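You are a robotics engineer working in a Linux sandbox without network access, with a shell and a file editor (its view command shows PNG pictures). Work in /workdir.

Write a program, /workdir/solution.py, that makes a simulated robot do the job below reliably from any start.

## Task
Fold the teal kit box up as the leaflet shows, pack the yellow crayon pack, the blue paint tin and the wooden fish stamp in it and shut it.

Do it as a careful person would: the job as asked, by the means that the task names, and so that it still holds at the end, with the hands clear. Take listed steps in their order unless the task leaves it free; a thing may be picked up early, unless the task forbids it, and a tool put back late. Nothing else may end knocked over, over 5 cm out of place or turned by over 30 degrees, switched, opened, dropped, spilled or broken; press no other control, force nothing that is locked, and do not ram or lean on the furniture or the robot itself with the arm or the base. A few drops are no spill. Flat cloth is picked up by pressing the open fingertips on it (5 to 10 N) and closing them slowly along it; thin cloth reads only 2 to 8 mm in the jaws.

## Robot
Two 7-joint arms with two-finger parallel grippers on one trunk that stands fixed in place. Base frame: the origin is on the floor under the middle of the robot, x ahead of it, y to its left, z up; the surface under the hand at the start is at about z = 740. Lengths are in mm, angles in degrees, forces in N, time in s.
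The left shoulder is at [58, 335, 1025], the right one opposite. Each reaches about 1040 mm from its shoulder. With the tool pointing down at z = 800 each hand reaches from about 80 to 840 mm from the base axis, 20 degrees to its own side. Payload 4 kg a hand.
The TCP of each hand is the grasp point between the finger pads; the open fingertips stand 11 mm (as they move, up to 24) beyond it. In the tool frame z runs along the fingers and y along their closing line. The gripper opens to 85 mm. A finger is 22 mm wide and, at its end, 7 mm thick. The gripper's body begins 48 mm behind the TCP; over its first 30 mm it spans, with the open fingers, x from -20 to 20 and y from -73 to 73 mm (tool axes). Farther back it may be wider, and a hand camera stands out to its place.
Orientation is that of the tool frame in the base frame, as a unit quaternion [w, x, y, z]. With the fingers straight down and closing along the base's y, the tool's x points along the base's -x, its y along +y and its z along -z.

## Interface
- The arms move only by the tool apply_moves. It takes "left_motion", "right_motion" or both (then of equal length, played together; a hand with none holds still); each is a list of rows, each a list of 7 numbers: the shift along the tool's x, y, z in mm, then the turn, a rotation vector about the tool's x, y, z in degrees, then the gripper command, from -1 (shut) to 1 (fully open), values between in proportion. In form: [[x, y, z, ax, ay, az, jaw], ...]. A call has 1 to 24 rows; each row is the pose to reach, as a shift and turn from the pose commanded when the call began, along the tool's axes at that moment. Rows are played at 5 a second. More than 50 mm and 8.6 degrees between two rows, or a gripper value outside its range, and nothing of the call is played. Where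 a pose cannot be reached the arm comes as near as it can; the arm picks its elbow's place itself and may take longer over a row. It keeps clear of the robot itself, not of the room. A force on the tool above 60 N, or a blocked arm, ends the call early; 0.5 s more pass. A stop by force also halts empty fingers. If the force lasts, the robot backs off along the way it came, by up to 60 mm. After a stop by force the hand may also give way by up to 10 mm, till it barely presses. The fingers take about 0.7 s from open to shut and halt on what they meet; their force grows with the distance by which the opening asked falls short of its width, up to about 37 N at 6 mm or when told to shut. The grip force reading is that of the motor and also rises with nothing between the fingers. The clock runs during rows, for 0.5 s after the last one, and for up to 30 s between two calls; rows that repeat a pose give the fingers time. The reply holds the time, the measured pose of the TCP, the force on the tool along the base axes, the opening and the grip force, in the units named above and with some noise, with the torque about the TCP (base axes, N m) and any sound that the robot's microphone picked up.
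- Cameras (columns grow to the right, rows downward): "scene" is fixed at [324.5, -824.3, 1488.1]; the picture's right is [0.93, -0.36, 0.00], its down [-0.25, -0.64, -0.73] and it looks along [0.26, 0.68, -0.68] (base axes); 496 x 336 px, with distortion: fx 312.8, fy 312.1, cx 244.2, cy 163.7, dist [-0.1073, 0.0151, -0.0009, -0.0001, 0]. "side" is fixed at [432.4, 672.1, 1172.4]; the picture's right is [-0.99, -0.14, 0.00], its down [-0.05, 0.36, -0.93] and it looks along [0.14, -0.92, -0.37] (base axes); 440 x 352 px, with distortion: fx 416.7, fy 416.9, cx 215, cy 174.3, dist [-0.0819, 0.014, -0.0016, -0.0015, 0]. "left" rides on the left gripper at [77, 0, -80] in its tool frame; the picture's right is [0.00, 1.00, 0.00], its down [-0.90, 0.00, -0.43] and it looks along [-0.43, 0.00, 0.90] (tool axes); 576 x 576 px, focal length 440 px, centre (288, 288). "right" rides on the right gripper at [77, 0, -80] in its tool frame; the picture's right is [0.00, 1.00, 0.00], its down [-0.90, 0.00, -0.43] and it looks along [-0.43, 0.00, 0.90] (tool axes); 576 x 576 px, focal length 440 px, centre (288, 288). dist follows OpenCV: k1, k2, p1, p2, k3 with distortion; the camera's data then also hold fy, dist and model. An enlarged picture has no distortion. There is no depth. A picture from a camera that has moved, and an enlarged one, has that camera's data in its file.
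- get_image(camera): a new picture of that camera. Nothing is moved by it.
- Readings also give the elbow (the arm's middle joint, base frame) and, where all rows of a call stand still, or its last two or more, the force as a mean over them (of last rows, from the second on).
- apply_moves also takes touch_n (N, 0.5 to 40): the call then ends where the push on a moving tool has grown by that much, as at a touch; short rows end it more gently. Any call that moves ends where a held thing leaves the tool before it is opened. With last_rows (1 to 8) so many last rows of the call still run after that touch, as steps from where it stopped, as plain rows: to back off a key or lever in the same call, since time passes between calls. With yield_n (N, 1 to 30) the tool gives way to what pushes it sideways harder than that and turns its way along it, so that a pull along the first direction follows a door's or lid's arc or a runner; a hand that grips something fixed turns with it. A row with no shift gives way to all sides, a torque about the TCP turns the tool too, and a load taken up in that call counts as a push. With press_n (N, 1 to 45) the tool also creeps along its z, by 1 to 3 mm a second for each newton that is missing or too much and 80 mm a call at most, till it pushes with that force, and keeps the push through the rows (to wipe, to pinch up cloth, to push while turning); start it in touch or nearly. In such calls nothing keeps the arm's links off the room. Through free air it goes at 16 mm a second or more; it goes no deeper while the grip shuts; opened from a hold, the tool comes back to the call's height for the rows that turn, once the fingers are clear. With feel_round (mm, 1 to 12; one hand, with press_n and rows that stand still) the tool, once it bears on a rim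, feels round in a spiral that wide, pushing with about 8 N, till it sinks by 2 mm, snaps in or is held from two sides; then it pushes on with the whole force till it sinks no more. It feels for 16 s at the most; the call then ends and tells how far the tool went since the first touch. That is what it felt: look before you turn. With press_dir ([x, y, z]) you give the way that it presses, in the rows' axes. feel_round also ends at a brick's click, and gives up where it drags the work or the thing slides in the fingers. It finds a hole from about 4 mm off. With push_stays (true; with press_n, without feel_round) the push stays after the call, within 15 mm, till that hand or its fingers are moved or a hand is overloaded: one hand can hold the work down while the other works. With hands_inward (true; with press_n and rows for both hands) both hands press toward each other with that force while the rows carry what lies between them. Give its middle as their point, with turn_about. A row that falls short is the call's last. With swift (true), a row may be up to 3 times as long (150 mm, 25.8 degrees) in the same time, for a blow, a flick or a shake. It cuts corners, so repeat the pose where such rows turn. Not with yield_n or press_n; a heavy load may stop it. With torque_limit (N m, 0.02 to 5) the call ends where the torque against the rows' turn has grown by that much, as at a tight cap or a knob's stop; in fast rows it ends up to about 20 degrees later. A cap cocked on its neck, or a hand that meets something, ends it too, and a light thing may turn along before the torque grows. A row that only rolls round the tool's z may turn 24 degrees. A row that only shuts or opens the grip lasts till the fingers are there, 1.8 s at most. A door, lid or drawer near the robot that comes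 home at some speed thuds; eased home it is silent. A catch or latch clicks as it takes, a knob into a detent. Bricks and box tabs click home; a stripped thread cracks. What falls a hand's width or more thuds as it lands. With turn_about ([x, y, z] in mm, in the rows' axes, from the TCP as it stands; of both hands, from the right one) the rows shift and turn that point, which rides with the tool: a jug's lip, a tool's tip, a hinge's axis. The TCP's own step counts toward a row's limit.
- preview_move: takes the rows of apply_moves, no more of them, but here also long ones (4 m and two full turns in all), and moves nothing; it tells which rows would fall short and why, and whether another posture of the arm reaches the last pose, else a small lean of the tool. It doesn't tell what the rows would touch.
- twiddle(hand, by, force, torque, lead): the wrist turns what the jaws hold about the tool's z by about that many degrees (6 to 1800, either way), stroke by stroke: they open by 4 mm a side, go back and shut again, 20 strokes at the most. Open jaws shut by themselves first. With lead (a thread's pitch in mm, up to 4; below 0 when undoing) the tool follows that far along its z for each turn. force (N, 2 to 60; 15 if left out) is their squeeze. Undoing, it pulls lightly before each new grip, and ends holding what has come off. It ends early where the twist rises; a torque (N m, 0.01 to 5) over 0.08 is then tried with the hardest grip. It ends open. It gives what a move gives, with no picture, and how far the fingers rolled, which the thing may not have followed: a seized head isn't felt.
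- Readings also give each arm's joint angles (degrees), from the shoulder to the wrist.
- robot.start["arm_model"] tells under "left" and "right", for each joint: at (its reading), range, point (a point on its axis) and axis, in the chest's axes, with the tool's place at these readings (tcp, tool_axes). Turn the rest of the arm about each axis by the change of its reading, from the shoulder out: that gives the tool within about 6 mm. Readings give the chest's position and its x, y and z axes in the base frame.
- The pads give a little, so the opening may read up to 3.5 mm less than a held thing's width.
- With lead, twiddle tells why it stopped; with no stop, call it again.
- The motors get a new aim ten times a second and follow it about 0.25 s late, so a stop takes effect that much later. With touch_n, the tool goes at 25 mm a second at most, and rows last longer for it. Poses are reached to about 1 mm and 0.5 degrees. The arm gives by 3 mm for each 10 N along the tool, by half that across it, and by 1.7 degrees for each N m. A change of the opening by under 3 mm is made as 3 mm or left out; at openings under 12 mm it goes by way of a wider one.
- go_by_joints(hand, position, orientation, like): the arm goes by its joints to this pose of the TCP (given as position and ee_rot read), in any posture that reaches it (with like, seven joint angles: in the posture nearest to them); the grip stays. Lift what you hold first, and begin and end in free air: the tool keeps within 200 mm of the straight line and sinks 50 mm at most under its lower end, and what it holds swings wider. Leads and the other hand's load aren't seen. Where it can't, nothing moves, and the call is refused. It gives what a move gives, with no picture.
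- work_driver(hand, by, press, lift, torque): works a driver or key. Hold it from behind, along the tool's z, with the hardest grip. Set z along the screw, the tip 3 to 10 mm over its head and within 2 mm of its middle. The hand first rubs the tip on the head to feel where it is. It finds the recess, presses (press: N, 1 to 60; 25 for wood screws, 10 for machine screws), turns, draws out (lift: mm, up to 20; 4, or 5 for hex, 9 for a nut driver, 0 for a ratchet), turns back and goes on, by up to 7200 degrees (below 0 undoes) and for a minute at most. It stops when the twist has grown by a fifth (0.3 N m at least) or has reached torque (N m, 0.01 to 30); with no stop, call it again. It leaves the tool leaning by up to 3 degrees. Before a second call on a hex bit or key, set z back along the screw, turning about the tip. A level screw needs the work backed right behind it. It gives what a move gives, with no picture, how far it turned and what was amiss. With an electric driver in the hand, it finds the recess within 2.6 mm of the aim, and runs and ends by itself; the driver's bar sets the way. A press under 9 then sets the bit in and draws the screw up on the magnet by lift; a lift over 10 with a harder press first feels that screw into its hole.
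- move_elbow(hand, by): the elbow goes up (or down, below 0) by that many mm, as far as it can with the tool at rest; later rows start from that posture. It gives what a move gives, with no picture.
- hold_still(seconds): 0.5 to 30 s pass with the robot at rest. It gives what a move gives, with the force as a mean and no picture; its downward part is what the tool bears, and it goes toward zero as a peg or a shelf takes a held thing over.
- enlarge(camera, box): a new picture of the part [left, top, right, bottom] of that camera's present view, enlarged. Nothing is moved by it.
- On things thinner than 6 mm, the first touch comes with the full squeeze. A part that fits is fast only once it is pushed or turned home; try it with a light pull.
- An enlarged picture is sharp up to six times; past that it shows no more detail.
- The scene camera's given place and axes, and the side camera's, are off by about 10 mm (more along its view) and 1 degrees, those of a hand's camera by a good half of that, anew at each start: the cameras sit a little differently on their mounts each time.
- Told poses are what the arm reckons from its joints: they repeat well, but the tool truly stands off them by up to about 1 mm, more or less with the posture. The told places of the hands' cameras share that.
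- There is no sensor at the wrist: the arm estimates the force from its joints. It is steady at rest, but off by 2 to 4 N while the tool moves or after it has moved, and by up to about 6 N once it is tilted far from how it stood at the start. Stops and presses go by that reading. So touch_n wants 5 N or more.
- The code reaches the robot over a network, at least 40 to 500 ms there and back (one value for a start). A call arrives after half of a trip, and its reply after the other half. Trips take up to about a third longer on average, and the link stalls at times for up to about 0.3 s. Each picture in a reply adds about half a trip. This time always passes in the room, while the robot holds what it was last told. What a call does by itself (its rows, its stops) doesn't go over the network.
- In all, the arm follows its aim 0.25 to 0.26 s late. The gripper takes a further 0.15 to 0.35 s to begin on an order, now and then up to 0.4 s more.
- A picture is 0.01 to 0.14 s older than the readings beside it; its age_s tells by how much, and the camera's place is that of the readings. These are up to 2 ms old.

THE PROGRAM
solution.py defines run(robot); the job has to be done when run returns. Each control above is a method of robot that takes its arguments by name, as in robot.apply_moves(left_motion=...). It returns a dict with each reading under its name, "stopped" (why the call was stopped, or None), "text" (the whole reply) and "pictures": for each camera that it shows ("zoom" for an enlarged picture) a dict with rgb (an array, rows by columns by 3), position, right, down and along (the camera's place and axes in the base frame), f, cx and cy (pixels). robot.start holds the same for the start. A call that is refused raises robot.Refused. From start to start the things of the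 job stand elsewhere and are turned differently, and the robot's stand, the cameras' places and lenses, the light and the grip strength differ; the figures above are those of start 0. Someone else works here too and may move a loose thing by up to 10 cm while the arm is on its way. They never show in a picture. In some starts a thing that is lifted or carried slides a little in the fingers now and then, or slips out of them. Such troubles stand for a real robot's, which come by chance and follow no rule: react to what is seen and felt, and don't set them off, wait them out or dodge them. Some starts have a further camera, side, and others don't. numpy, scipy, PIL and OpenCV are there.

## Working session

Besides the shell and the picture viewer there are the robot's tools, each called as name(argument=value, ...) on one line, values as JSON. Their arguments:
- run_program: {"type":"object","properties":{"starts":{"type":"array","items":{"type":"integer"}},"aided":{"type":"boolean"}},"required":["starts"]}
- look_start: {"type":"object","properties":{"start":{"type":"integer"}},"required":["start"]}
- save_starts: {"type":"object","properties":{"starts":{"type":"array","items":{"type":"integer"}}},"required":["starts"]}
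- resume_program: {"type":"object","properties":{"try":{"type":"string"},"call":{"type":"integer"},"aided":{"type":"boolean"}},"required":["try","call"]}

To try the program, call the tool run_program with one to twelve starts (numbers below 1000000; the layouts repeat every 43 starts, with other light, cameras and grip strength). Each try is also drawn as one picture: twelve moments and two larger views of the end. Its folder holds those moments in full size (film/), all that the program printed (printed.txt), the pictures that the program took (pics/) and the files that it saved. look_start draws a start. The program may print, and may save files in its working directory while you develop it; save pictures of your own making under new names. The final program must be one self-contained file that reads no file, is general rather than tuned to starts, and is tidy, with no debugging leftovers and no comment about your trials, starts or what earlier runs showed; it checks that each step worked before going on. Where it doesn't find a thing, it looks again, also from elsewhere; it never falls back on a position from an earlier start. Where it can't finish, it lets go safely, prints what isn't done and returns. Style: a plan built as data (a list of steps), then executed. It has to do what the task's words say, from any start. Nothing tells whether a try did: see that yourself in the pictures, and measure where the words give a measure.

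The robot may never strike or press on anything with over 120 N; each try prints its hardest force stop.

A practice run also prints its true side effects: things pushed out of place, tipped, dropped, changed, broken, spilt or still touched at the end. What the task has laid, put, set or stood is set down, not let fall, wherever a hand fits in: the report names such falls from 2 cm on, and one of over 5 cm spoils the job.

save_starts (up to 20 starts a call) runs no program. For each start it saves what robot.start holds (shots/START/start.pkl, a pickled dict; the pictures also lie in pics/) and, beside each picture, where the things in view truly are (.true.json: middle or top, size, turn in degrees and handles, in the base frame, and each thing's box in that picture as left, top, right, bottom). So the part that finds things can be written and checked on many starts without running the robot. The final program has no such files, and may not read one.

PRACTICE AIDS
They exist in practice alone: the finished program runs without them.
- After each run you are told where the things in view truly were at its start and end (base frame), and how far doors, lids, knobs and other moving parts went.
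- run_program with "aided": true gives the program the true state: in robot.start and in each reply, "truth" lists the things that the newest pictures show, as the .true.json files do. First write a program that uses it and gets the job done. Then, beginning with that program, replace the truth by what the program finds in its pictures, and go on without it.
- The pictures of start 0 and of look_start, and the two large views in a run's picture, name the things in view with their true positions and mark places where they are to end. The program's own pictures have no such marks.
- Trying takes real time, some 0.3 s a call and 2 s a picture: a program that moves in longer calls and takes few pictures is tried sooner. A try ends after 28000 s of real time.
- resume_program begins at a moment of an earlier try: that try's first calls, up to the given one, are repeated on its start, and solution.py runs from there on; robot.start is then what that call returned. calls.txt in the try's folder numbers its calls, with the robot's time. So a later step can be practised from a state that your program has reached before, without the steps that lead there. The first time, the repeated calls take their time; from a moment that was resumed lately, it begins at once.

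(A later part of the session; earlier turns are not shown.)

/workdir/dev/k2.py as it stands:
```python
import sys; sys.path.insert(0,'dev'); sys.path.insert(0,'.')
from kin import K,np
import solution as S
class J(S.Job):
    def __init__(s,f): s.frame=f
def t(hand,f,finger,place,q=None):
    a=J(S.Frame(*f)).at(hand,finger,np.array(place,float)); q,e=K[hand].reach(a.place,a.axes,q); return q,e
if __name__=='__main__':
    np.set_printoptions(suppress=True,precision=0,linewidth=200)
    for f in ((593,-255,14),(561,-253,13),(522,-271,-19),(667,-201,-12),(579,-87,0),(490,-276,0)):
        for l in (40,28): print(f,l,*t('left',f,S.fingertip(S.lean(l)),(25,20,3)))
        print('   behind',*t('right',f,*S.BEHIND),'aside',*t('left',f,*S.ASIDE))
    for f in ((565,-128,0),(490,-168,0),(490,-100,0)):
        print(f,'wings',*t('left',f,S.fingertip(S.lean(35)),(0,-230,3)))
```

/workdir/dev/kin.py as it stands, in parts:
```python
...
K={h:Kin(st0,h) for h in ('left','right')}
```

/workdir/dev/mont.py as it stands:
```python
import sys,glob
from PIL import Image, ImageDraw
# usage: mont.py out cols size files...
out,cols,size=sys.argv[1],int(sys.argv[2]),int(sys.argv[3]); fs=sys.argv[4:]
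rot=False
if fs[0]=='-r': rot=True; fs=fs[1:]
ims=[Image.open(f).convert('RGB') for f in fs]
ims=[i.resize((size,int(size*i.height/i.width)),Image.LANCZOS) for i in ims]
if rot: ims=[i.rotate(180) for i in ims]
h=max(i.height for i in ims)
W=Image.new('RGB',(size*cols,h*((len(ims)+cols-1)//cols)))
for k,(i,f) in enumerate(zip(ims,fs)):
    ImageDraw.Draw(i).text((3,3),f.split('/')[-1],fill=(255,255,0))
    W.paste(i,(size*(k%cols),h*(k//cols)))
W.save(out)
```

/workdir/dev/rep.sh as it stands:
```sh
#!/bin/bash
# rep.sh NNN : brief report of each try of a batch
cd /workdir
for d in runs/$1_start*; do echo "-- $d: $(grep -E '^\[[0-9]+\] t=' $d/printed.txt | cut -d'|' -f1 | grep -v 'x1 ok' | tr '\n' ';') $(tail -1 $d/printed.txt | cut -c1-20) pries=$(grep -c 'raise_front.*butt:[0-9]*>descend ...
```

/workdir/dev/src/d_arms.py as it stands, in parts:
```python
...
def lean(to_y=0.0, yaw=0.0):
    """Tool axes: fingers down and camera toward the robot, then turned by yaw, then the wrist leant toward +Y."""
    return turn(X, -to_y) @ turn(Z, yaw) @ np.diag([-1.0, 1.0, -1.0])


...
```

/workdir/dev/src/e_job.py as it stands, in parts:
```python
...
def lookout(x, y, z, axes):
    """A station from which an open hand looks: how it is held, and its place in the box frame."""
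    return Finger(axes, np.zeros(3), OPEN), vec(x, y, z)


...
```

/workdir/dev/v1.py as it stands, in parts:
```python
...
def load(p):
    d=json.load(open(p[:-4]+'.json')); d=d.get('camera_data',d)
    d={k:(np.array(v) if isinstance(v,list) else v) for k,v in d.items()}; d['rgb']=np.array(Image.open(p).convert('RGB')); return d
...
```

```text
    [35] 63 fold:771>bend:754>pry:734>butt:710>descend:554  r:[-153.7  -22.5   75. ] F[ 3.1  1.9 -0.8] g0  box[1.  0.4] 0.3 TEXT['right hand out of reach, approached as far as the arm can: row 10 (row 10: the arm would meet the other arm; short by 27.0 mm and 2.0 degrees)']
fold the near side up: a hand cannot reach its place
    [50] 92 fold:771>bend:754>pry:734>butt:710>descend:554  r:[-154.2  -20.6   72.8] F[-1.   0.6 -1.6] g0  box[ 1.  -0.5] 0.3 TEXT['right hand out of reach, approached as far as the arm can: row 10 (row 10: the arm would meet the other arm; short by 24.0 mm and 2.0 degrees)']
fold the near side up: a hand cannot reach its place
    [65] 120 fold:771>bend:754>pry:734>butt:710>descend:554  r:[-152.5  -20.9   73.7] F[-0.1 -0.4  0.3] g0  box[ 0.4 -0.1] 0.3 TEXT['right hand out of reach, approached as far as the arm can: row 10 (row 10: the arm would meet the other arm; short by 26.0 mm and 2.0 degrees)']
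fold the near side up: a hand cannot reach its place
    [80] 148 fold:771>bend:754>pry:734>butt:710>descend:554  r:[-151.8  -19.6   73.7] F[ 1.2  2.3 -2.6] g0  box[ 0.5 -0.2] 0.2 TEXT['right hand out of reach, approached as far as the arm can: row 10 (row 10: the arm would meet the other arm; short by 24.0 mm and 2.0 degrees)']
fold the near side up: a hand cannot reach its place
[86] t=158 fold the near side up x5 FAILED | share 0.95 [561.6 -47.9  -8.3] err[-0.4  0. ] -0.3 est: nS=0 |  box[ 0.4 -0. ] 0.3

start 7: the program ran to its end; ended at 1122 s after 467 calls; force stops 2, the hardest at 60 N; side effects: none; picture: runs/053_start7/film.png
truly, at the start (base frame, mm): teal kit box middle [625.0, -147.0, 741.0], turned 177.0 degrees; yellow crayon pack middle [706.0, 159.0, 757.0], turned -91.0 degrees; teal kit box inside top [625.0, -148.0, 743.0], turned 177.0 degrees; blue paint tin middle [621.0, 161.0, 757.0], turned -91.0 degrees; wooden fish stamp middle [538.0, 163.0, 758.0], turned -91.0 degrees; teal kit box right side middle [507.0, -141.0, 741.0], turned to 0.0 degrees (shut 90.0, open 0.0); teal kit box right back ear middle [502.0, -263.0, 741.0], turned to 0.0 degrees (shut 90.0, open 0.0); goods board middle [621.0, 161.0, 744.0], turned -91.0 degrees; teal kit box back wall middle [619.0, -270.0, 741.0], turned to -0.0 degrees (shut 90.0, open 0.0); teal kit box right front ear middle [513.0, -19.0, 741.0], turned to -0.0 degrees (shut 90.0, open 0.0); teal kit box right lid wing middle [506.0, -386.0, 741.0], turned to 0.0 degrees (shut 90.0, open 0.0); teal kit box front wall middle [631.0, -24.0, 741.0], turned to -0.0 degrees (shut 90.0, open 0.0); teal kit box lid middle [614.0, -388.0, 741.0], turned to 0.0 degrees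 (shut 90.0, open 0.0); teal kit box wall top middle [633.0, 6.0, 741.0], turned to -0.0 degrees (shut 90.0, open 0.0); teal kit box left side middle [743.0, -152.0, 741.0], turned to 0.0 degrees (shut 90.0, open 0.0); teal kit box left back ear middle [737.0, -275.0, 741.0], turned to 0.0 degrees (shut 90.0, open 0.0)
truly, at the end (base frame, mm): teal kit box middle [572.0, -97.0, 741.0], turned -180.0 degrees; yellow crayon pack middle [545.0, -71.0, 752.0], turned 180.0 degrees; teal kit box inside top [572.0, -99.0, 743.0], turned -180.0 degrees; blue paint tin middle [575.0, -146.0, 752.0], turned 180.0 degrees; wooden fish stamp middle [625.0, -72.0, 753.0], turned -89.0 degrees; teal kit box wall top middle [572.0, -3.0, 795.0], turned to 81.1 degrees (shut 90.0, open 0.0); teal kit box lid middle [572.0, -104.0, 794.0], turned to 92.8 degrees (shut 90.0, open 0.0); teal kit box lid flap middle [572.0, -12.0, 771.0], turned to 87.0 degrees (shut 90.0, open 0.0); teal kit box inner wall middle [572.0, -7.0, 769.0], turned to 98.0 degrees (shut 90.0, open 0.0); teal kit box front wall middle [572.0, 0.0, 768.0], turned to 89.5 degrees (shut 90.0, open 0.0); teal kit box left front ear middle [634.0, -3.0, 768.0], turned to 89.6 degrees (shut 90.0, open 0.0); teal kit box right front ear middle [509.0, -4.0, 768.0], turned to 89.6 degrees (shut 90.0, open 0.0); goods board middle [621.0, 161.0, 744.0], turned -91.0 degrees; teal kit box left lid wing middle [659.0, -100.0, 773.0], turned to 92.3 degrees (shut 90.0, open 0.0); teal kit box right lid wing middle [485.0, -101.0, 773.0], turned to 89.5 degrees (shut 90.0, open 0.0); teal kit box left side middle [664.0, -96.0, 768.0], turned to 89.5 degrees (shut 90.0, open 0.0)
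truly, parts that move: teal kit box right side turns from 90 (shut) to 0 (open) degrees: 0 at the start, 0 to 157.3 on the way, 89.7 at the end; teal kit box right back ear turns from 90 (shut) to 0 (open) degrees: 0 at the start, -66.1 to 160.7 on the way, 92 at the end; teal kit box back wall turns from 90 (shut) to 0 (open) degrees: -0 at the start, -0.3 to 90.5 on the way, 87.6 at the end; teal kit box right front ear turns from 90 (shut) to 0 (open) degrees: -0 at the start, -66.1 to 161.7 on the way, 89.6 at the end; teal kit box right lid wing turns from 90 (shut) to 0 (open) degrees: 0 at the start, -0.1 to 160.8 on the way, 89.5 at the end; teal kit box front wall turns from 90 (shut) to 0 (open) degrees: -0 at the start, -0 to 90.6 on the way, 89.5 at the end; teal kit box lid turns from 90 (shut) to 0 (open) degrees: 0 at the start, -5.3 to 92.8 on the way, 92.8 at the end; teal kit box wall top turns from 90 (shut) to 0 (open) degrees: -0 at the start, -0.2 to 97.7 on the way, 81.1 at the end
p); the commanded pose is now the measured one
[128] t=258 fold the far side up x2 ok | share 0.80 [ 558.9 -153.3   -1.9] err[ 0.9 -0.3] 0.1 est: nS=89 fS=86 | nS=89 nBE=-33 nFE=-33 fS=86 fBE=-20 fFE=-20 box[-0.9  0.3] -0.1
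[152] t=320 turn the back ears in x1 ok | share 0.71 [ 559.5 -153.5   -1.9] err[0.4 0.5] 0.1 est: nS=83 fS=80 | nS=82 nBE=92 nFE=-33 fS=80 fBE=91 fFE=-20 box[-0.4 -0.5] -0.1
[175] t=377 turn the front ears in x1 ok | share 0.82 [ 559.3 -153.4   -1.9] err[0.3 0.6] 0.1 est: nS=83 fS=79 | nS=83 nBE=92 nFE=94 fS=79 fBE=91 fFE=93 box[-0.3 -0.6] -0.1
roll the front wall in and lock its tabs: the front strip keeps slipping off the finger
    [278] 610 lock_front:889>roll_front:877  l:[ 0.5 94.6  9.1] F[-0.7  1.7  0.4] g14 h1=81 h2=100 box[ 0.1 -0.4] -0.2 TEXT['heard: click, click']
[286] t=624 roll the front wall in and lock its tabs x2 ok | share 0.84 [ 560.8 -153.2   -1.9] err[0.7 0.8] 0.1 est:  | nS=90 nBE=92 nFE=90 h0=90 h1=81 fS=89 fBE=91 h2=98 fFE=90 box[-0.7 -0.8] -0.1
[298] t=642 slide the lid within reach x1 ok | share 0.81 [ 565.1 -101.2   -0.4] err[1.1 0.8] -0.4 est:  | nS=90 nBE=92 nFE=90 h0=90 h1=81 fS=89 fBE=91 h2=98 fFE=90 box[-1.1 -0.8] 0.4
[352] t=770 fold the lid's wings and flap up x1 ok | share 0.80 [571.9 -98.8   0.3] err[0.9 1.2] 0.3 est: fW=94 nW=93 | nS=90 nBE=92 nFE=90 nW=93 h0=90 h1=81 fS=89 fBE=91 FL=77 fW=92 h2=98 fFE=90 box[-0.9 -1.2] -0.3
[373] t=820 raise the back wall x1 ok | share 0.84 [ 572.1 -101.     0.5] err[1.1 1. ] -0.5 est: BW=32 LID=0 | nS=90 nBE=92 BW=31 nFE=90 nW=90 h0=90 LID=-2 h1=81 fS=89 fBE=91 FL=77 fW=92 h2=98 fFE=90 box[-1.1 -1. ] 0.5
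[395] t=867 pack the crayon pack x1 ok | share 0.82 [ 572.2 -101.2    0.5] err[1.3 0.8] -0.5 est: BW=31 LID=2 | nS=90 nBE=92 BW=31 nFE=90 nW=90 h0=90 LID=-2 h1=81 fS=89 fBE=91 FL=77 fW=92 h2=98 fFE=90 box[-1.3 -0.8] 0.5
[417] t=912 pack the paint tin x1 ok | share 0.86 [ 572.2 -101.5    0.5] err[1.2 0.5] -0.5 est: BW=30 LID=3 | nS=90 nBE=92 BW=31 nFE=90 nW=90 h0=90 LID=-2 h1=81 fS=89 fBE=91 FL=77 fW=92 h2=98 fFE=90 box[-1.2 -0.5] 0.5
[439] t=955 pack the fish stamp x1 ok | share 0.84 [ 572.3 -100.2    0.6] err[1.3 1.7] -0.4 est: BW=30 LID=4 | nS=90 nBE=92 BW=31 nFE=90 nW=90 h0=90 LID=-2 h1=81 fS=89 fBE=91 FL=77 fW=92 h2=98 fFE=90 box[-1.3 -1.7] 0.4
[467] t=1122 shut the lid x1 ok | share 0.51 [573.1 -96.    0.6] err[1.1 1. ] 0.6 est: BW=92 LID=95 | nS=90 nBE=92 BW=88 nFE=90 nW=90 h0=90 LID=93 h1=81 fS=90 fBE=91 FL=87 fW=92 h2=98 fFE=90 box[-1.1 -1. ] -0.6
ALL DONE

start 8: the program ran to its end; ended at 914 s after 349 calls; force stops 0; side effects: none; picture: runs/053_start8/film.png
truly, at the start (base frame, mm): teal kit box middle [614.0, -76.0, 741.0], turned 172.0 degrees; yellow crayon pack middle [653.0, 292.0, 757.0], turned -66.0 degrees; teal kit box inside top [613.0, -78.0, 743.0], turned 172.0 degrees; blue paint tin middle [575.0, 258.0, 757.0], turned -66.0 degrees; wooden fish stamp middle [500.0, 224.0, 758.0], turned -66.0 degrees; goods board middle [575.0, 258.0, 744.0], turned -66.0 degrees; teal kit box right side middle [496.0, -60.0, 741.0], turned to 0.0 degrees (shut 90.0, open 0.0); teal kit box right front ear middle [513.0, 61.0, 741.0], turned to -0.0 degrees (shut 90.0, open 0.0); teal kit box right back ear middle [480.0, -182.0, 741.0], turned to 0.0 degrees (shut 90.0, open 0.0); teal kit box inner wall middle [638.0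, 105.0, 741.0], turned to -0.0 degrees (shut 90.0, open 0.0); teal kit box wall top middle [634.0, 76.0, 741.0], turned to -0.0 degrees (shut 90.0, open 0.0); teal kit box back wall middle [597.0, -198.0, 741.0], turned to -0.0 degrees (shut 90.0, open 0.0); teal kit box front wall middle [630.0, 46.0, 741.0], turned to -0.0 degrees (shut 90.0, open 0.0); teal kit box right lid wing middle [474.0, -304.0, 741.0], turned to 0.0 degrees (shut 90.0, open 0.0); teal kit box lid middle [582.0, -315.0, 741.0], turned to 0.0 degrees (shut 90.0, open 0.0); teal kit box left side middle [731.0, -92.0, 741.0], turned to 0.0 degrees (shut 90.0, open 0.0)
truly, at the end (base frame, mm): teal kit box middle [525.0, -108.0, 741.0], turned 179.0 degrees; yellow crayon pack middle [500.0, -84.0, 752.0], turned 179.0 degrees; teal kit box inside top [525.0, -109.0, 743.0], turned 179.0 degrees; blue paint tin middle [528.0, -159.0, 752.0], turned 179.0 degrees; wooden fish stamp middle [580.0, -86.0, 753.0], turned -91.0 degrees; teal kit box wall top middle [526.0, -14.0, 795.0], turned to 81.5 degrees (shut 90.0, open 0.0); teal kit box lid middle [525.0, -115.0, 794.0], turned to 92.5 degrees (shut 90.0, open 0.0); teal kit box lid flap middle [526.0, -22.0, 772.0], turned to 87.3 degrees (shut 90.0, open 0.0); teal kit box inner wall middle [526.0, -18.0, 769.0], turned to 97.7 degrees (shut 90.0, open 0.0); teal kit box front wall middle [526.0, -11.0, 768.0], turned to 89.5 degrees (shut 90.0, open 0.0); teal kit box right front ear middle [464.0, -13.0, 768.0], turned to 89.6 degrees (shut 90.0, open 0.0); teal kit box left front ear middle [589.0, -15.0, 768.0], turned to 89.6 degrees (shut 90.0, open 0.0); teal kit box right lid wing middle [438.0, -110.0, 773.0], turned to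 89.4 degrees (shut 90.0, open 0.0); teal kit box left lid wing middle [611.0, -112.0, 773.0], turned to 93.1 degrees (shut 90.0, open 0.0); goods board middle [576.0, 256.0, 744.0], turned -65.0 degrees; teal kit box right side middle [434.0, -106.0, 768.0], turned to 90.3 degrees (shut 90.0, open 0.0)
truly, parts that move: teal kit box right side turns from 90 (shut) to 0 (open) degrees: 0 at the start, 0 to 157.8 on the way, 90.3 at the end; teal kit box right front ear turns from 90 (shut) to 0 (open) degrees: -0 at the start, -67.7 to 161.5 on the way, 89.6 at the end; teal kit box right back ear turns from 90 (shut) to 0 (open) degrees: 0 at the start, -67.7 to 159.7 on the way, 92.1 at the end; teal kit box inner wall turns from 90 (shut) to 0 (open) degrees: -0 at the start, -1.6 to 104.8 on the way, 97.7 at the end; teal kit box wall top turns from 90 (shut) to 0 (open) degrees: -0 at the start, -0 to 97.8 on the way, 81.5 at the end; teal kit box back wall turns from 90 (shut) to 0 (open) degrees: -0 at the start, -0.2 to 90.5 on the way, 90.1 at the end; teal kit box front wall turns from 90 (shut) to 0 (open) degrees: -0 at the start, -0 to 90.6 on the way, 89.5 at the end; teal kit box right lid wing turns from 90 (shut) to 0 (open) degrees: 0 at the start, 0 to 162.4 on the way, 89.4 at the end
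1 ok | share 0.91 [ 518.8 -111.     0.1] err[-0.2 -1. ] 0.1 est: nS=90 | nS=90 nFE=-34 nBE=-34 box[0.2 1. ] -0.1
[82] t=179 fold the far side up x1 ok | share 0.83 [ 516.2 -112.1   -0.9] err[ 0.2 -1.1] 0.1 est: nS=90 fS=86 | nS=90 nFE=-34 nBE=-34 fS=86 fBE=-19 fFE=-19 box[-0.2  1.1] -0.1
[106] t=242 turn the back ears in x1 ok | share 0.77 [ 516.3 -112.2   -1. ] err[ 0.3 -1.2] 0.0 est: nS=84 fS=80 | nS=84 nFE=-34 nBE=92 fS=80 fBE=92 fFE=-19 box[-0.3  1.2] -0.0
[129] t=302 turn the front ears in x1 ok | share 0.80 [ 516.2 -112.4   -0.9] err[ 0.2 -1.4] 0.1 est: nS=83 fS=79 | nS=83 nFE=94 nBE=92 fS=79 fBE=92 fFE=93 box[-0.2  1.4] -0.1
    [165] 390 lock_front:889>roll_front:877  l:[ 0.4 94.3 10.3] F[ 2.3  6.2 -0.8] g13 h2=99 h1=81 box[ 0.9 -0.6] -0.1 tilt1 TEXT['heard: click, click']
[173] t=404 roll the front wall in and lock its tabs x1 ok | share 0.88 [ 517.6 -114.    -1.1] err[ 0.7 -1. ] -0.1 est:  | nS=90 nFE=90 nBE=92 h2=98 h1=81 h0=90 fS=89 fBE=92 fFE=90 box[-0.7  1. ] 0.1
[179] t=409 slide the lid within reach x1 ok | share 0.88 [ 517.6 -113.9   -1.2] err[ 0.7 -0.9] -0.2 est:  | nS=90 nFE=90 nBE=92 h2=98 h1=81 h0=90 fS=89 fBE=92 fFE=90 box[-0.7  0.9] 0.2
[233] t=543 fold the lid's wings and flap up x1 ok | share 0.87 [ 523.3 -111.5   -0.5] err[ 0.3 -0.5] 0.5 est: fW=94 nW=95 | nS=90 nFE=90 nBE=92 h2=98 h1=81 h0=90 nW=94 fS=89 FL=78 fW=93 fBE=92 fFE=90 box[-0.3  0.5] -0.5
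[255] t=595 raise the back wall x1 ok | share 0.84 [ 524.  -113.    -0.3] err[ 1. -1.] -0.3 est: BW=35 LID=-2 | nS=90 nFE=90 nBE=92 h2=98 h1=81 BW=32 h0=90 nW=90 LID=-3 fS=89 FL=78 fW=93 fBE=92 fFE=90 box[-1.  1.] 0.3
[277] t=643 pack the crayon pack x1 ok | share 0.86 [ 524.  -113.1   -0.4] err[ 1. -1.] -0.4 est: BW=34 LID=1 | nS=90 nFE=90 nBE=92 h2=98 h1=81 BW=32 h0=90 nW=90 LID=-3 fS=89 FL=78 fW=93 fBE=92 fFE=90 box[-1.  1.] 0.4
[299] t=694 pack the paint tin x1 ok | share 0.87 [ 524.  -113.2   -0.3] err[ 1.  -1.2] -0.3 est: BW=33 LID=2 | nS=90 nFE=90 nBE=92 h2=98 h1=81 BW=32 h0=90 nW=90 LID=-3 fS=89 FL=78 fW=93 fBE=92 fFE=90 box[-1.   1.2] 0.3
[321] t=743 pack the fish stamp x1 ok | share 0.85 [ 524.5 -113.4   -0.5] err[ 0.5 -1.4] -0.5 est: BW=32 LID=3 | nS=90 nFE=90 nBE=92 h2=98 h1=81 BW=32 h0=90 nW=90 LID=-3 fS=89 FL=78 fW=93 fBE=92 fFE=90 box[-0.5  1.4] 0.5
[349] t=912 shut the lid x1 ok | share 0.52 [ 525.6 -108.8   -0.4] err[ 0.6 -0.8] 0.6 est: BW=88 LID=92 | nS=90 nFE=90 nBE=92 h2=98 h1=82 BW=90 h0=90 nW=89 LID=92 fS=90 FL=87 fW=93 fBE=92 fFE=90 box[-0.6  0.8] -0.6
ALL DONE

start 9: the program ran to its end; ended at 832 s after 352 calls; force stops 0; side effects: none; picture: runs/053_start9/film.png
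truly, at the start (base frame, mm): teal kit box middle [503.0, -133.0, 741.0], turned 176.0 degrees; yellow crayon pack middle [603.0, 171.0, 757.0], turned -93.0 degrees; teal kit box inside top [503.0, -135.0, 743.0], turned 176.0 degrees; blue paint tin middle [518.0, 175.0, 757.0], turned -93.0 degrees; wooden fish stamp middle [435.0, 179.0, 758.0], turned -93.0 degrees; teal kit box back wall middle [494.0, -256.0, 741.0], turned to -0.0 degrees (shut 90.0, open 0.0); teal kit box left side middle [621.0, -142.0, 741.0], turned to 0.0 degrees (shut 90.0, open 0.0); teal kit box left back ear middle [612.0, -264.0, 741.0], turned to 0.0 degrees (shut 90.0, open 0.0); teal kit box right side middle [385.0, -125.0, 741.0], turned to 0.0 degrees (shut 90.0, open 0.0); teal kit box right back ear middle [377.0, -247.0, 741.0], turned to 0.0 degrees (shut 90.0, open 0.0); goods board middle [518.0, 175.0, 744.0], turned -93.0 degrees; teal kit box front wall middle [512.0, -10.0, 741.0], turned to -0.0 degrees (shut 90.0, open 0.0); teal kit box left front ear middle [629.0, -19.0, 741.0], turned to -0.0 degrees (shut 90.0, open 0.0); teal kit box wall top middle [514.0, 20.0, 741.0], turned to -0.0 degrees (shut 90.0, open 0.0); teal kit box lid middle [486.0, -374.0, 741.0], turned to 0.0 degrees (shut 90.0, open 0.0); teal kit box right front ear middle [394.0, -3.0, 741.0], turned to -0.0 degrees (shut 90.0, open 0.0)
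truly, at the end (base frame, mm): teal kit box middle [497.0, -96.0, 741.0], turned -179.0 degrees; yellow crayon pack middle [471.0, -74.0, 752.0], turned -179.0 degrees; teal kit box inside top [497.0, -98.0, 743.0], turned -179.0 degrees; blue paint tin middle [501.0, -148.0, 752.0], turned -180.0 degrees; wooden fish stamp middle [553.0, -74.0, 753.0], turned -88.0 degrees; teal kit box wall top middle [495.0, -3.0, 795.0], turned to 80.8 degrees (shut 90.0, open 0.0); teal kit box lid middle [497.0, -103.0, 794.0], turned to 92.8 degrees (shut 90.0, open 0.0); goods board middle [518.0, 175.0, 744.0], turned -93.0 degrees; teal kit box lid flap middle [495.0, -11.0, 771.0], turned to 87.0 degrees (shut 90.0, open 0.0); teal kit box inner wall middle [495.0, -7.0, 769.0], turned to 98.3 degrees (shut 90.0, open 0.0); teal kit box front wall middle [495.0, 0.0, 768.0], turned to 89.5 degrees (shut 90.0, open 0.0); teal kit box left front ear middle [558.0, -2.0, 768.0], turned to 89.6 degrees (shut 90.0, open 0.0); teal kit box right front ear middle [433.0, -4.0, 768.0], turned to 89.6 degrees (shut 90.0, open 0.0); teal kit box left lid wing middle [583.0, -98.0, 773.0], turned to 92.6 degrees (shut 90.0, open 0.0); teal kit box right lid wing middle [410.0, -102.0, 773.0], turned to 89.6 degrees (shut 90.0, open 0.0); teal kit box left side middle [589.0, -94.0, 768.0], turned to 89.5 degrees (shut 90.0, open 0.0)
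truly, parts that move: teal kit box back wall turns from 90 (shut) to 0 (open) degrees: -0 at the start, -0.4 to 90.5 on the way, 88.7 at the end; teal kit box left side turns from 90 (shut) to 0 (open) degrees: 0 at the start, 0 to 155.5 on the way, 89.5 at the end; teal kit box left back ear turns from 90 (shut) to 0 (open) degrees: 0 at the start, -60 to 160.9 on the way, 92 at the end; teal kit box right side turns from 90 (shut) to 0 (open) degrees: 0 at the start, 0 to 158 on the way, 89.8 at the end; teal kit box right back ear turns from 90 (shut) to 0 (open) degrees: 0 at the start, -68.5 to 159.9 on the way, 91.2 at the end; teal kit box front wall turns from 90 (shut) to 0 (open) degrees: -0 at the start, -0 to 90.6 on the way, 89.5 at the end; teal kit box left front ear turns from 90 (shut) to 0 (open) degrees: -0 at the start, -60.1 to 160.8 on the way, 89.6 at the end; teal kit box wall top turns from 90 (shut) to 0 (open) degrees: -0 at the start, -0 to 97.7 on the way, 80.8 at the end
[52] t=95 slide the blank within reach x1 ok | share 0.92 [ 490.2 -138.8   -0.1] err[ 1.2 -0.8] -0.1 est: nS=90 | nS=89 nBE=-35 nFE=-36 box[-1.2  0.8] 0.1
[78] t=152 fold the far side up x1 ok | share 0.82 [ 486.3 -140.    -1.1] err[ 0.4 -1. ] -0.1 est: nS=90 fS=87 | fS=87 fBE=-28 nS=89 nBE=-35 fFE=-28 nFE=-35 box[-0.4  1. ] 0.1
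[102] t=207 turn the back ears in x1 ok | share 0.76 [ 486.7 -139.8   -1.1] err[ 0.7 -0.8] -0.1 est: nS=84 fS=81 | fS=80 fBE=92 nS=84 nBE=92 fFE=-28 nFE=-35 box[-0.7  0.8] 0.1
[125] t=261 turn the front ears in x1 ok | share 0.80 [ 486.8 -140.5   -1.2] err[ 0.8 -0.5] -0.2 est: nS=84 fS=80 | fS=79 fBE=92 nS=83 nBE=91 fFE=92 nFE=92 box[-0.8  0.5] 0.2
    [163] 345 lock_front:889>roll_front:877  l:[ 1.1 95.1  9.6] F[1.3 5.6 0.8] g14 h1=80 h2=100 box[ 0.2 -0.5] 0.2 TEXT['heard: click, click']
[171] t=358 roll the front wall in and lock its tabs x1 ok | share 0.83 [ 488.  -142.7   -1.2] err[ 1.  -1.6] -0.2 est:  | fS=89 fBE=92 nS=90 nBE=91 h0=90 fFE=90 h1=80 nFE=90 h2=99 box[-1.   1.6] 0.2
[183] t=375 slide the lid within reach x1 ok | share 0.84 [ 491.2 -100.8   -0.3] err[ 1.2 -1.8] -0.3 est:  | fS=89 fBE=92 nS=90 nBE=91 h0=90 fFE=90 h1=80 nFE=90 h2=99 box[-1.2  1.8] 0.3
[237] t=496 fold the lid's wings and flap up x1 ok | share 0.82 [496.5 -97.9   0.7] err[ 1.5 -1. ] -0.3 est: fW=94 nW=95 | fS=89 fBE=92 nS=90 nBE=91 h0=90 fFE=90 h1=81 nFE=90 FL=78 nW=94 fW=93 h2=98 box[-1.5  1. ] 0.3
[258] t=541 raise the back wall x1 ok | share 0.82 [ 496.7 -100.     1. ] err[ 0.7 -1. ] -0.0 est: BW=33 LID=1 | BW=31 fS=89 fBE=92 nS=90 nBE=91 h0=90 fFE=90 h1=81 nFE=90 FL=78 nW=90 fW=93 h2=98 box[-0.7  1. ] 0.0
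[280] t=582 pack the crayon pack x1 ok | share 0.84 [496.8 -99.6   1. ] err[ 0.8 -0.6] 0.0 est: BW=31 LID=5 | BW=31 fS=89 fBE=92 nS=90 nBE=91 h0=90 fFE=90 h1=81 nFE=90 FL=78 nW=90 fW=93 h2=98 box[-0.8  0.6] -0.0
[302] t=626 pack the paint tin x1 ok | share 0.83 [ 496.8 -100.1    1. ] err[ 0.8 -1.1] -0.0 est: BW=31 LID=6 | BW=31 fS=89 fBE=92 nS=90 nBE=91 h0=90 fFE=90 h1=81 nFE=90 FL=78 nW=90 fW=93 h2=98 box[-0.8  1.1] 0.0
[324] t=667 pack the fish stamp x1 ok | share 0.82 [497.  -99.8   1. ] err[ 1.  -0.8] 0.0 est: BW=30 LID=8 | BW=31 fS=89 fBE=92 nS=90 nBE=91 h0=90 fFE=90 h1=81 nFE=90 FL=78 nW=90 fW=93 h2=98 box[-1.   0.8] -0.0
[352] t=832 shut the lid x1 ok | share 0.44 [497.9 -97.6   1. ] err[ 0.9 -1.6] 0.0 est: BW=88 LID=92 | BW=89 fS=90 fBE=92 nS=90 nBE=91 h0=90 fFE=90 h1=81 LID=93 nFE=90 FL=87 nW=90 fW=93 h2=98 box[-0.9  1.6] -0.0
ALL DONE

start 10: the program ran to its end; ended at 900 s after 362 calls; force stops 0; side effects: none; picture: runs/053_start10/film.png
truly, at the start (base frame, mm): teal kit box middle [631.0, -148.0, 741.0], turned 174.0 degrees; yellow crayon pack middle [705.0, 162.0, 757.0], turned -97.0 degrees; teal kit box inside top [631.0, -150.0, 743.0], turned 174.0 degrees; blue paint tin middle [620.0, 172.0, 757.0], turned -97.0 degrees; wooden fish stamp middle [538.0, 182.0, 758.0], turned -97.0 degrees; teal kit box right side middle [514.0, -137.0, 741.0], turned to 0.0 degrees (shut 90.0, open 0.0); teal kit box right back ear middle [501.0, -259.0, 741.0], turned to 0.0 degrees (shut 90.0, open 0.0); goods board middle [620.0, 172.0, 744.0], turned -97.0 degrees; teal kit box back wall middle [619.0, -271.0, 741.0], turned to -0.0 degrees (shut 90.0, open 0.0); teal kit box right front ear middle [526.0, -15.0, 741.0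], turned to -0.0 degrees (shut 90.0, open 0.0); teal kit box front wall middle [643.0, -26.0, 741.0], turned to -0.0 degrees (shut 90.0, open 0.0); teal kit box right lid wing middle [499.0, -381.0, 741.0], turned to 0.0 degrees (shut 90.0, open 0.0); teal kit box wall top middle [646.0, 4.0, 741.0], turned to -0.0 degrees (shut 90.0, open 0.0); teal kit box inner wall middle [649.0, 33.0, 741.0], turned to -0.0 degrees (shut 90.0, open 0.0); teal kit box lid middle [607.0, -388.0, 741.0], turned to 0.0 degrees (shut 90.0, open 0.0); teal kit box left side middle [749.0, -160.0, 741.0], turned to 0.0 degrees (shut 90.0, open 0.0)
truly, at the end (base frame, mm): teal kit box middle [570.0, -92.0, 741.0], turned 180.0 degrees; yellow crayon pack middle [545.0, -67.0, 752.0], turned 180.0 degrees; teal kit box inside top [570.0, -94.0, 743.0], turned 180.0 degrees; blue paint tin middle [573.0, -142.0, 752.0], turned 179.0 degrees; wooden fish stamp middle [623.0, -68.0, 753.0], turned -89.0 degrees; teal kit box wall top middle [571.0, 1.0, 795.0], turned to 80.1 degrees (shut 90.0, open 0.0); teal kit box lid middle [570.0, -99.0, 793.0], turned to 92.8 degrees (shut 90.0, open 0.0); teal kit box lid flap middle [571.0, -7.0, 770.0], turned to 87.0 degrees (shut 90.0, open 0.0); teal kit box inner wall middle [571.0, -2.0, 770.0], turned to 99.0 degrees (shut 90.0, open 0.0); teal kit box front wall middle [571.0, 5.0, 768.0], turned to 89.6 degrees (shut 90.0, open 0.0); teal kit box right front ear middle [508.0, 1.0, 768.0], turned to 89.6 degrees (shut 90.0, open 0.0); teal kit box left front ear middle [633.0, 1.0, 768.0], turned to 89.6 degrees (shut 90.0, open 0.0); goods board middle [620.0, 172.0, 744.0], turned -96.0 degrees; teal kit box right lid wing middle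 [483.0, -96.0, 772.0], turned to 89.8 degrees (shut 90.0, open 0.0); teal kit box left lid wing middle [657.0, -96.0, 772.0], turned to 92.5 degrees (shut 90.0, open 0.0); teal kit box right side middle [479.0, -92.0, 768.0], turned to 90.0 degrees (shut 90.0, open 0.0)
truly, parts that move: teal kit box right side turns from 90 (shut) to 0 (open) degrees: 0 at the start, 0 to 157.8 on the way, 90 at the end; teal kit box right back ear turns from 90 (shut) to 0 (open) degrees: 0 at the start, -68 to 162 on the way, 93.1 at the end; teal kit box back wall turns from 90 (shut) to 0 (open) degrees: -0 at the start, -0.1 to 90.5 on the way, 90 at the end; teal kit box right front ear turns from 90 (shut) to 0 (open) degrees: -0 at the start, -68.1 to 161 on the way, 89.6 at the end; teal kit box front wall turns from 90 (shut) to 0 (open) degrees: -0 at the start, -0 to 90.6 on the way, 89.6 at the end; teal kit box right lid wing turns from 90 (shut) to 0 (open) degrees: 0 at the start, -0.1 to 161 on the way, 89.8 at the end; teal kit box wall top turns from 90 (shut) to 0 (open) degrees: -0 at the start, -0 to 98 on the way, 80.1 at the end; teal kit box inner wall turns from 90 (shut) to 0 (open) degrees: -0 at the start, -1.6 to 108.2 on the way, 99 at the end
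 slide the blank within reach x1 ok | share 0.93 [ 563.2 -144.5    0.4] err[ 0.2 -0.5] 0.4 est: nS=90 | nS=90 nBE=-35 nFE=-35 box[-0.2  0.5] -0.4
[88] t=177 fold the far side up x1 ok | share 0.83 [ 558.7 -146.    -1. ] err[-0.3 -1. ] -0.0 est: nS=90 fS=87 | nS=89 nBE=-35 nFE=-35 fS=86 fBE=-23 fFE=-23 box[0.3 1. ] 0.0
[112] t=239 turn the back ears in x1 ok | share 0.75 [ 559.2 -146.3   -1.1] err[ 0.2 -0.3] -0.1 est: nS=84 fS=81 | nS=83 nBE=93 nFE=-35 fS=80 fBE=92 fFE=-23 box[-0.2  0.3] 0.1
[135] t=296 turn the front ears in x1 ok | share 0.79 [ 558.7 -147.    -1.1] err[ 0.7 -1. ] -0.1 est: nS=83 fS=79 | nS=83 nBE=93 nFE=93 fS=79 fBE=92 fFE=93 box[-0.7  1. ] 0.1
    [172] 381 lock_front:889>roll_front:877  l:[ 0.3 95.3 10.9] F[-2.3  5.6  4.2] g14 h1=80 h2=101 box[0.3 0. ] 0.1 TEXT['heard: click, click']
[180] t=395 roll the front wall in and lock its tabs x1 ok | share 0.85 [ 560.  -146.9   -1.2] err[1.  0.1] -0.2 est:  | nS=90 nBE=93 nFE=90 h0=90 h1=80 h2=99 fS=89 fBE=92 fFE=90 box[-1.  -0.1] 0.2
[192] t=413 slide the lid within reach x1 ok | share 0.85 [ 564.6 -100.7   -0.2] err[0.6 0.3] -0.2 est:  | nS=90 nBE=93 nFE=90 h0=90 h1=80 h2=99 fS=89 fBE=92 fFE=90 box[-0.6 -0.3] 0.2
[246] t=545 fold the lid's wings and flap up x1 ok | share 0.81 [570.4 -97.6   0.3] err[1.4 0.4] 0.3 est: fW=94 nW=94 | nS=90 nBE=93 nFE=90 h0=90 nW=93 h1=80 h2=99 fS=89 FL=79 fW=93 fBE=92 fFE=90 box[-1.4 -0.4] -0.3
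[268] t=594 raise the back wall x1 ok | share 0.86 [570.6 -97.3   0.1] err[0.6 0.7] 0.1 est: BW=33 LID=1 | nS=90 nBE=93 BW=32 nFE=90 h0=90 nW=90 h1=80 h2=99 LID=-3 fS=89 FL=79 fW=93 fBE=92 fFE=90 box[-0.6 -0.7] -0.1
[290] t=638 pack the crayon pack x1 ok | share 0.87 [570.6 -97.8   0.1] err[0.6 0.2] 0.1 est: BW=32 LID=2 | nS=90 nBE=93 BW=32 nFE=90 h0=90 nW=90 h1=80 h2=99 LID=-3 fS=89 FL=79 fW=93 fBE=92 fFE=90 box[-0.6 -0.2] -0.1
[312] t=686 pack the paint tin x1 ok | share 0.84 [570.5 -97.8   0. ] err[0.5 0.2] 0.0 est: BW=32 LID=3 | nS=90 nBE=93 BW=32 nFE=90 h0=90 nW=90 h1=80 h2=99 LID=-3 fS=89 FL=79 fW=93 fBE=92 fFE=90 box[-0.5 -0.2] -0.0
[334] t=732 pack the fish stamp x1 ok | share 0.83 [570.5 -97.1   0.2] err[ 0.5 -0.1] 0.2 est: BW=32 LID=2 | nS=90 nBE=93 BW=32 nFE=90 h0=90 nW=90 h1=80 h2=99 LID=-2 fS=89 FL=79 fW=93 fBE=92 fFE=90 box[-0.5  0.1] -0.2
[362] t=899 shut the lid x1 ok | share 0.48 [571.5 -93.1   0.6] err[ 1.5 -1.2] 0.6 est: BW=93 LID=94 | nS=90 nBE=93 BW=90 nFE=90 h0=90 nW=90 h1=80 h2=99 LID=93 fS=90 FL=87 fW=92 fBE=92 fFE=90 box[-1.5  1.2] -0.6
ALL DONE
```

```bash
cd /workdir; dev/rep.sh 053 | cut -c1-170; python3 - <<'E'
import json,glob
r=[]
for s in range(43):
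    for f in sorted(glob.glob(f'shots/{s}/pics/*.true.json')):
        t=json.load(open(f)); t=t['things'] if isinstance(t,dict) else t
        b=[e for e in t if e['name']=='teal kit box']
        if b: r.append((round(b[0]['centre'][1]),s,round(b[0]['centre'][0]),round((b[0]['yaw']+90)%180-90))); break
print(' '.join(f'{s}:({x},{y},{a})' for y,s,x,a in sorted(r)))
E
ls runs/053_start5/film | head -20
```

```text
-- runs/053_start10:  ALL DONE pries=4
-- runs/053_start2: [317] t=662 pack the crayon pack x5 FAILED ; [317] t=662 pack the pries=4
      5 pack the crayon pack: something is in the way of the left hand
-- runs/053_start3: [340] t=700 pack the fish stamp x2 ok ; ALL DONE pries=4
      1 pack the fish stamp: the fingers did not shut on its sides
-- runs/053_start4: [86] t=166 fold the near side up x5 FAILED ; [86] t=166 fold the  pries=0
      5 fold the near side up: a hand cannot reach its place
-- runs/053_start5: [86] t=158 fold the near side up x5 FAILED ; [86] t=158 fold the  pries=0
      5 fold the near side up: a hand cannot reach its place
-- runs/053_start7: [59] t=120 fold the near side up x2 ok ;[128] t=258 fold the far side up x2 ok ;[286] t=624 roll the front wall in and lock its tabs x2 ok ; ALL DONE 
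      1 fold the far side up: the move was stopped: stopped in row 8 (left hand): the force on the tool passed its limit at 60 N (the readings are from after 
      1 fold the near side up: the move was stopped: stopped in row 7 (left hand): the force on the tool passed its limit at 60 N (the readings are from after
      1 roll the front wall in and lock its tabs: the front strip keeps slipping off the finger
-- runs/053_start8:  ALL DONE pries=4
-- runs/053_start9:  ALL DONE pries=4
33:(521,-269,-19) 1:(589,-253,14) 13:(559,-250,13) 6:(652,-202,-18) 0:(666,-200,-12) 18:(636,-200,1) 24:(643,-196,15) 16:(613,-187,9) 35:(572,-186,1) 25:(529,-185,-12) 29:(551,-184,1) 3:(655,-176,7) 14:(548,-165,-6) 28:(536,-150,5) 10:(631,-148,-6) 27:(536,-148,-16) 7:(625,-147,-3) 42:(536,-144,7) 9:(503,-133,-4) 34:(560,-131,-4) 19:(487,-127,0) 22:(602,-109,-32) 37:(645,-107,-6) 12:(511,-103,-3) 38:(492,-101,16) 23:(552,-100,-7) 2:(601,-99,-4) 17:(530,-95,12) 31:(583,-92,12) 20:(644,-91,0) 21:(617,-91,-5) 26:(570,-91,4) 36:(588,-91,1) 39:(630,-89,-8) 41:(566,-88,1) 11:(579,-87,1) 8:(614,-76,-8) 4:(514,-53,-12) 30:(555,-52,-9) 5:(561,-47,-8) 15:(583,-42,6) 32:(584,-42,-2) 40:(524,-39,5)
00_0s.png
01_7s.png
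02_20s.png
03_34s.png
04_49s.png
05_63s.png
06_84s.png
07_98s.png
08_113s.png
09_127s.png
10_143s.png
11_158s.png
```

```bash
cd /workdir; python3 dev/mont.py dev/m.png 2 640 runs/053_start5/film/03_34s.png runs/053_start5/film/05_63s.png; cat dev/kin.py | head -60; cat dev/k4.py | head -40
```

```text
import pickle,numpy as np
from lib import *
from scipy.optimize import least_squares
class Kin:
    def __init__(s,st,h):
        m=st['arm_model'][h]; s.q0=np.array(m['at']); s.rng=np.array(m['range']); s.pt=np.array(m['point']); s.ax=np.array(m['axis']); s.ax/=np.linalg.norm(s.ax,axis=1)[:,None]
        s.tcp=np.array(m['tcp']); s.R0=np.array(m['tool_axes']).T; s.c=np.array(st['chest position'])
        s.K=[np.array([[0,-a[2],a[1]],[a[2],0,-a[0]],[-a[1],a[0],0]]) for a in s.ax]
    def fk(s,q):
        R=np.eye(3); t=np.zeros(3); P=[];A=[]
        for i,a in enumerate(np.radians(q-s.q0)):
            P.append(R@s.pt[i]+t+s.c); A.append(R@s.ax[i])
            r=np.eye(3)+np.sin(a)*s.K[i]+(1-np.cos(a))*s.K[i]@s.K[i]
            t=t+R@(s.pt[i]-r@s.pt[i]); R=R@r
        return R@s.tcp+t+s.c,R@s.R0,np.array(P),np.array(A)
    def ik(s,p,R,q,it=60):
        q=q.copy()
        for k in range(it):
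            p1,R1,P,A=s.fk(q)
            e=np.r_[p-p1,Rot.from_matrix(R@R1.T).as_rotvec()*300]
            if np.abs(e).max()<0.3 and k>3: break
            J=np.vstack([np.cross(A,p1-P).T,A.T*300])
            mid=s.rng.mean(1); half=np.ptp(s.rng,axis=1)/2; u=(q-mid)/half
            w=1/(1+20*u**12)
            Jw=J*w; d=w*(Jw.T@np.linalg.solve(Jw@Jw.T+25*np.eye(6),e))
            g=-0.05*u**9
            d+=g-np.linalg.pinv(J)@(J@g)
            d=np.degrees(d); d*=min(1,10/np.abs(d).max())
            q=np.clip(q+d,s.rng[:,0],s.rng[:,1])
        p1,R1,P,A=s.fk(q)
        return q,np.linalg.norm(np.r_[p-p1,Rot.from_matrix(R@R1.T).as_rotvec()*300])
    def reach(s,p,R,q=None,n=8):
        q=s.q0 if q is None else q
        p0,R0,_,_=s.fk(q); rv=Rot.from_matrix(R0.T@R).as_rotvec()
        for i in range(1,n+1): q,e=s.ik(p0+(p-p0)*i/n,R0@Rot.from_rotvec(rv*i/n).as_matrix(),q,15 if i<n else 60)
        return q,e
st0=pickle.load(open('/workdir/shots/0/start.pkl','rb'))
K={h:Kin(st0,h) for h in ('left','right')}
from k2 import *
np.set_printoptions(suppress=True,precision=0,linewidth=200)
F=S.fingertip; L=S.lean
for f in ((565,-128,0),(490,-168,0),(490,-100,0),(565,-168,0),(420,-168,0)):
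    print(f)
    for l,yw in ((-45,0),(-45,-20),(-45,-35),(-40,-20)): print('  push',l,yw,*t('right',f,F(L(l,yw)),(0,-390,20)),*t('right',f,F(L(l,yw)),(0,-400,130)))
    print('  stop', *[x for l in (50,40) for x in t('left',f,F(L(l)),(0,105,30))], 'flap',*[x for l in (55,45) for x in t('left',f,F(L(l)),(0,90,110))])
```

View /workdir/dev/m.png

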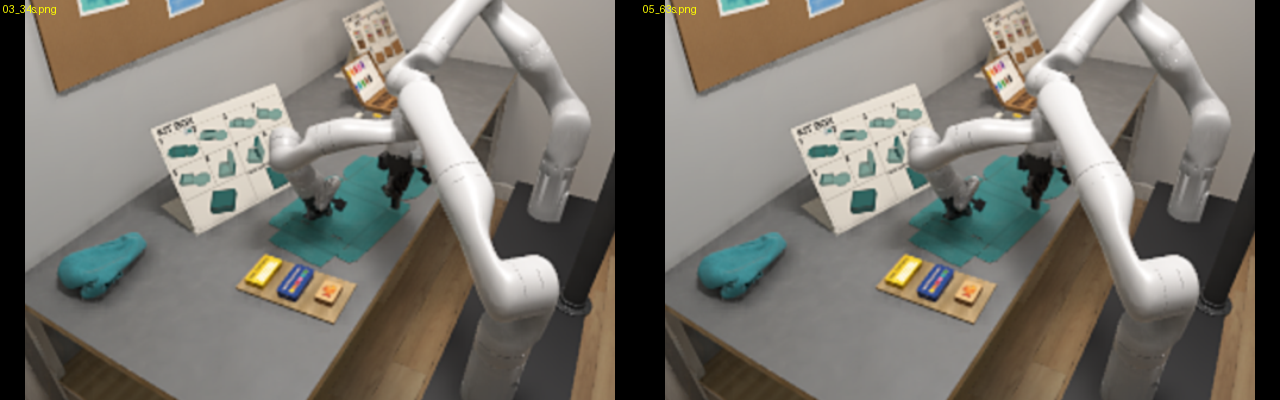

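```bash
cd /workdir/dev; cat k2.py | head -30; cat > k5.py <<'E'
from k2 import *
np.set_printoptions(suppress=True,precision=0,linewidth=200)
print(K['left'].rng.T)
for f in ((561,-47,0),(490,-40,0),(660,-200,0),(520,-269,0),(640,-90,0)):
    print(f)
    for st in (S.lookout(-60,100,200,S.lean(yaw=90)),S.lookout(-60,100,200,S.lean(yaw=60)),S.lookout(0,100,220,S.lean(yaw=-60)),S.lookout(0,170,220,S.lean(yaw=-90))):
        print('   ',*t('left',f,*st))
E
python3 k5.py
```

```text
import sys; sys.path.insert(0,'dev'); sys.path.insert(0,'.')
from kin import K,np
import solution as S
class J(S.Job):
    def __init__(s,f): s.frame=f
def t(hand,f,finger,place,q=None):
    a=J(S.Frame(*f)).at(hand,finger,np.array(place,float)); q,e=K[hand].reach(a.place,a.axes,q); return q,e
if __name__=='__main__':
    np.set_printoptions(suppress=True,precision=0,linewidth=200)
    for f in ((593,-255,14),(561,-253,13),(522,-271,-19),(667,-201,-12),(579,-87,0),(490,-276,0)):
        for l in (40,28): print(f,l,*t('left',f,S.fingertip(S.lean(l)),(25,20,3)))
        print('   behind',*t('right',f,*S.BEHIND),'aside',*t('left',f,*S.ASIDE))
    for f in ((565,-128,0),(490,-168,0),(490,-100,0)):
        print(f,'wings',*t('left',f,S.fingertip(S.lean(35)),(0,-230,3)))
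[[-175. -126. -175.    2. -175. -117. -175.]
 [ 175.  126.  175.  145.  175.  117.  175.]]
(561, -47, 0)
    [ 17.  36. -26.  79.  17.  68.  45.] 1.151264247008962e-07
    [ 13.  38. -33.  79.  21.  69.  72.] 2.0921184758877944e-07
    [   2.   72. -103.   64.   79.  110.  171.] 0.013950579698784221
    [  -6.   79. -118.   76.   87.  117.  175.] 113.02119480887173
(490, -40, 0)
    [ 17.  29. -29.  93.  15.  62.  40.] 5.734687005829249e-08
    [ 13.  31. -36.  92.  19.  63.  67.] 3.1024228712728714e-08
    [ -3.  67. -99.  79.  69. 103. 159.] 0.0009654262108222305
    [  -8.   79. -119.   88.   79.  117.  175.] 49.50972554820326
(660, -200, 0)
    [ 35.  60. -21.  30.  21.  89.  45.] 0.00010046561785652508
    [ 34.  61. -27.  30.  26.  90.  73.] 9.402421516537497e-05
    [ 25.  70. -85.  35.  89.  95. 175.] 36.65531727316588
    [ 11.  72. -96.  48.  88. 100. 175.] 187.09977584605093
(520, -269, 0)
    [ 43.  53. -23.  45.  18.  84.  30.] 8.134092041210083e-06
    [ 42.  54. -29.  45.  23.  85.  58.] 6.8937002074662994e-06
    [ 36.  72. -99.  31.  92. 108. 173.] 0.43868050053510915
    [  22.   77. -111.   54.   92.  113.  175.] 92.88395964647577
(640, -90, 0)
    [ 22.  48. -24.  55.  18.  79.  49.] 1.621789165100425e-06
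    [ 19.  49. -30.  55.  23.  80.  76.] 3.0265698500034704e-06
    [  13.   75. -106.   40.   93.  111.  175.] 57.35386123336734
    [   1.   77. -112.   58.   93.  113.  175.] 180.51981506011592
```

```bash
cd /workdir; python3 - <<'E'
import pickle,numpy as np
np.set_printoptions(suppress=True,precision=0,linewidth=200)
A=[];B=[]
for s in range(43):
    st=pickle.load(open(f'shots/{s}/start.pkl','rb'))
    A.append(np.r_[st['left_joint angles'],st['left_position'],st['left_elbow']]); B.append(np.r_[st['right_joint angles'],st['right_position'],st['right_elbow']])
A=np.array(A);B=np.array(B)
for M in (A,B):
    print(M.min(0)); print(np.median(M,0)); print(M.max(0))
for s in (4,5,8,30,15,32,40): print(s,A[s])
E
sed -n 1,16p runs/053_start5/moves.txt | cut -c1-200; head -12 runs/053_start5/calls.txt
```

```text
[ -44.  -48.  -86.   75.  -30.   68. -163.  403.  102.  995.  112.  202. 1312.]
[  -8.   23.  -34.   85.   12.   82.  147.  476.  252. 1050.  202.  360. 1411.]
[ 135.   41.   81.   95.   47.   93.  165.  525.  415. 1102.  287.  541. 1442.]
[ -47.   15.  -84.   70.    0.   74.  135.  372. -305.  995.  144. -499. 1373.]
[  -9.   28.  -46.   81.   18.   81.  142.  478. -174. 1044.  219. -368. 1399.]
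[  42.   35.    0.   90.   32.   88.  150.  532.  -42. 1098.  296. -262. 1431.]
4 [  30.   24.   58.   90.  -20.   77. -150.  483.  400. 1028.  215.  251. 1408.]
5 [  17.   20.   36.   88.  -12.   76. -160.  492.  388. 1028.  204.  292. 1418.]
8 [  -9.   19.  -23.   94.    8.   69.  165.  470.  272. 1003.  189.  357. 1424.]
30 [  34.   21.   67.   82.  -19.   90. -148.  466.  410. 1102.  195.  250. 1415.]
15 [   2.    7.  -18.   89.    2.   84.  160.  403.  220. 1101.  112.  334. 1442.]
32 [ -38.   18.  -54.   93.   15.   77.  162.  441.  316. 1045.  153.  414. 1427.]
40 [  40.   25.   67.   86.  -23.   84. -153.  486.  358. 1058.  205.  221. 1405.]
== find the blank #1
[1] 0 survey:626>view:591 pic scene
[2] 0 survey:626>view:591 pic left
[3] 0 survey:626>view:591 pic right
[4] 4 survey:630>stand:588>approach:484  r:[ -12.5 -300.   210.5] F[ 0.8 -0.6 -2.1] g85  box[11.2 -0.3] 1.0
[5] 7 survey:630>stand:588>approach:484  l:[-101.2  254.6  232.5] F[0.8 0.1 0.5] g85  box[11.2 -0.3] 1.0 TEXT['left hand out of reach, approached as far as the arm can: row 7 (row 7: joint 6, 7 at its
[6] 7 survey:631>view:591 pic right
[7] 7 survey:631>view:591 pic left
[8] 9 survey:630>stand:588>approach:484  l:[-106.   283.5  210.7] F[-0.4  0.  -1. ] g85  box[11.2 -0.3] 1.0
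[9] 14 survey:630>stand:588>approach:484  r:[ -7.7  50.6 249.2] F[-0.2  1.1 -1.9] g85  box[11.2 -0.3] 1.0
[10] 14 survey:631>view:591 pic right
[11] 14 survey:631>view:591 pic left
   fit 4 share 0.95 [560.5 -47.5  -8.2] err[-0.4 -0.6] -0.2  mounts [array([ 6.1,  3.7, -1.8,  0. ,  0.2,  0.1]), array([-3.3,  5.7,  1.8,  0.2,  0.6,  0.5])]
== fold the near side up #1
[12] 20 fold:769>hold:563>stand:588>approach:484  r:[ -18.  -300.   210.6] F[-1.7  2.3 -3.7] g85  box[0.4 0.6] 0.2
[13] 22 fold:769>hold:563>stand:588>approach:484  l:[ 21.8  24.6 119. ] F[-0.8 -0.5 -0.5] g0  box[0.4 0.6] 0.2
1 0.1 s get_image
2 0.4 s get_image
3 0.7 s get_image
4 4.0 s apply_moves
5 6.6 s apply_moves
6 6.8 s get_image
7 7.1 s get_image
8 9.4 s apply_moves
9 13.5 s apply_moves
10 13.7 s get_image
11 14.0 s get_image
12 20.0 s apply_moves
```

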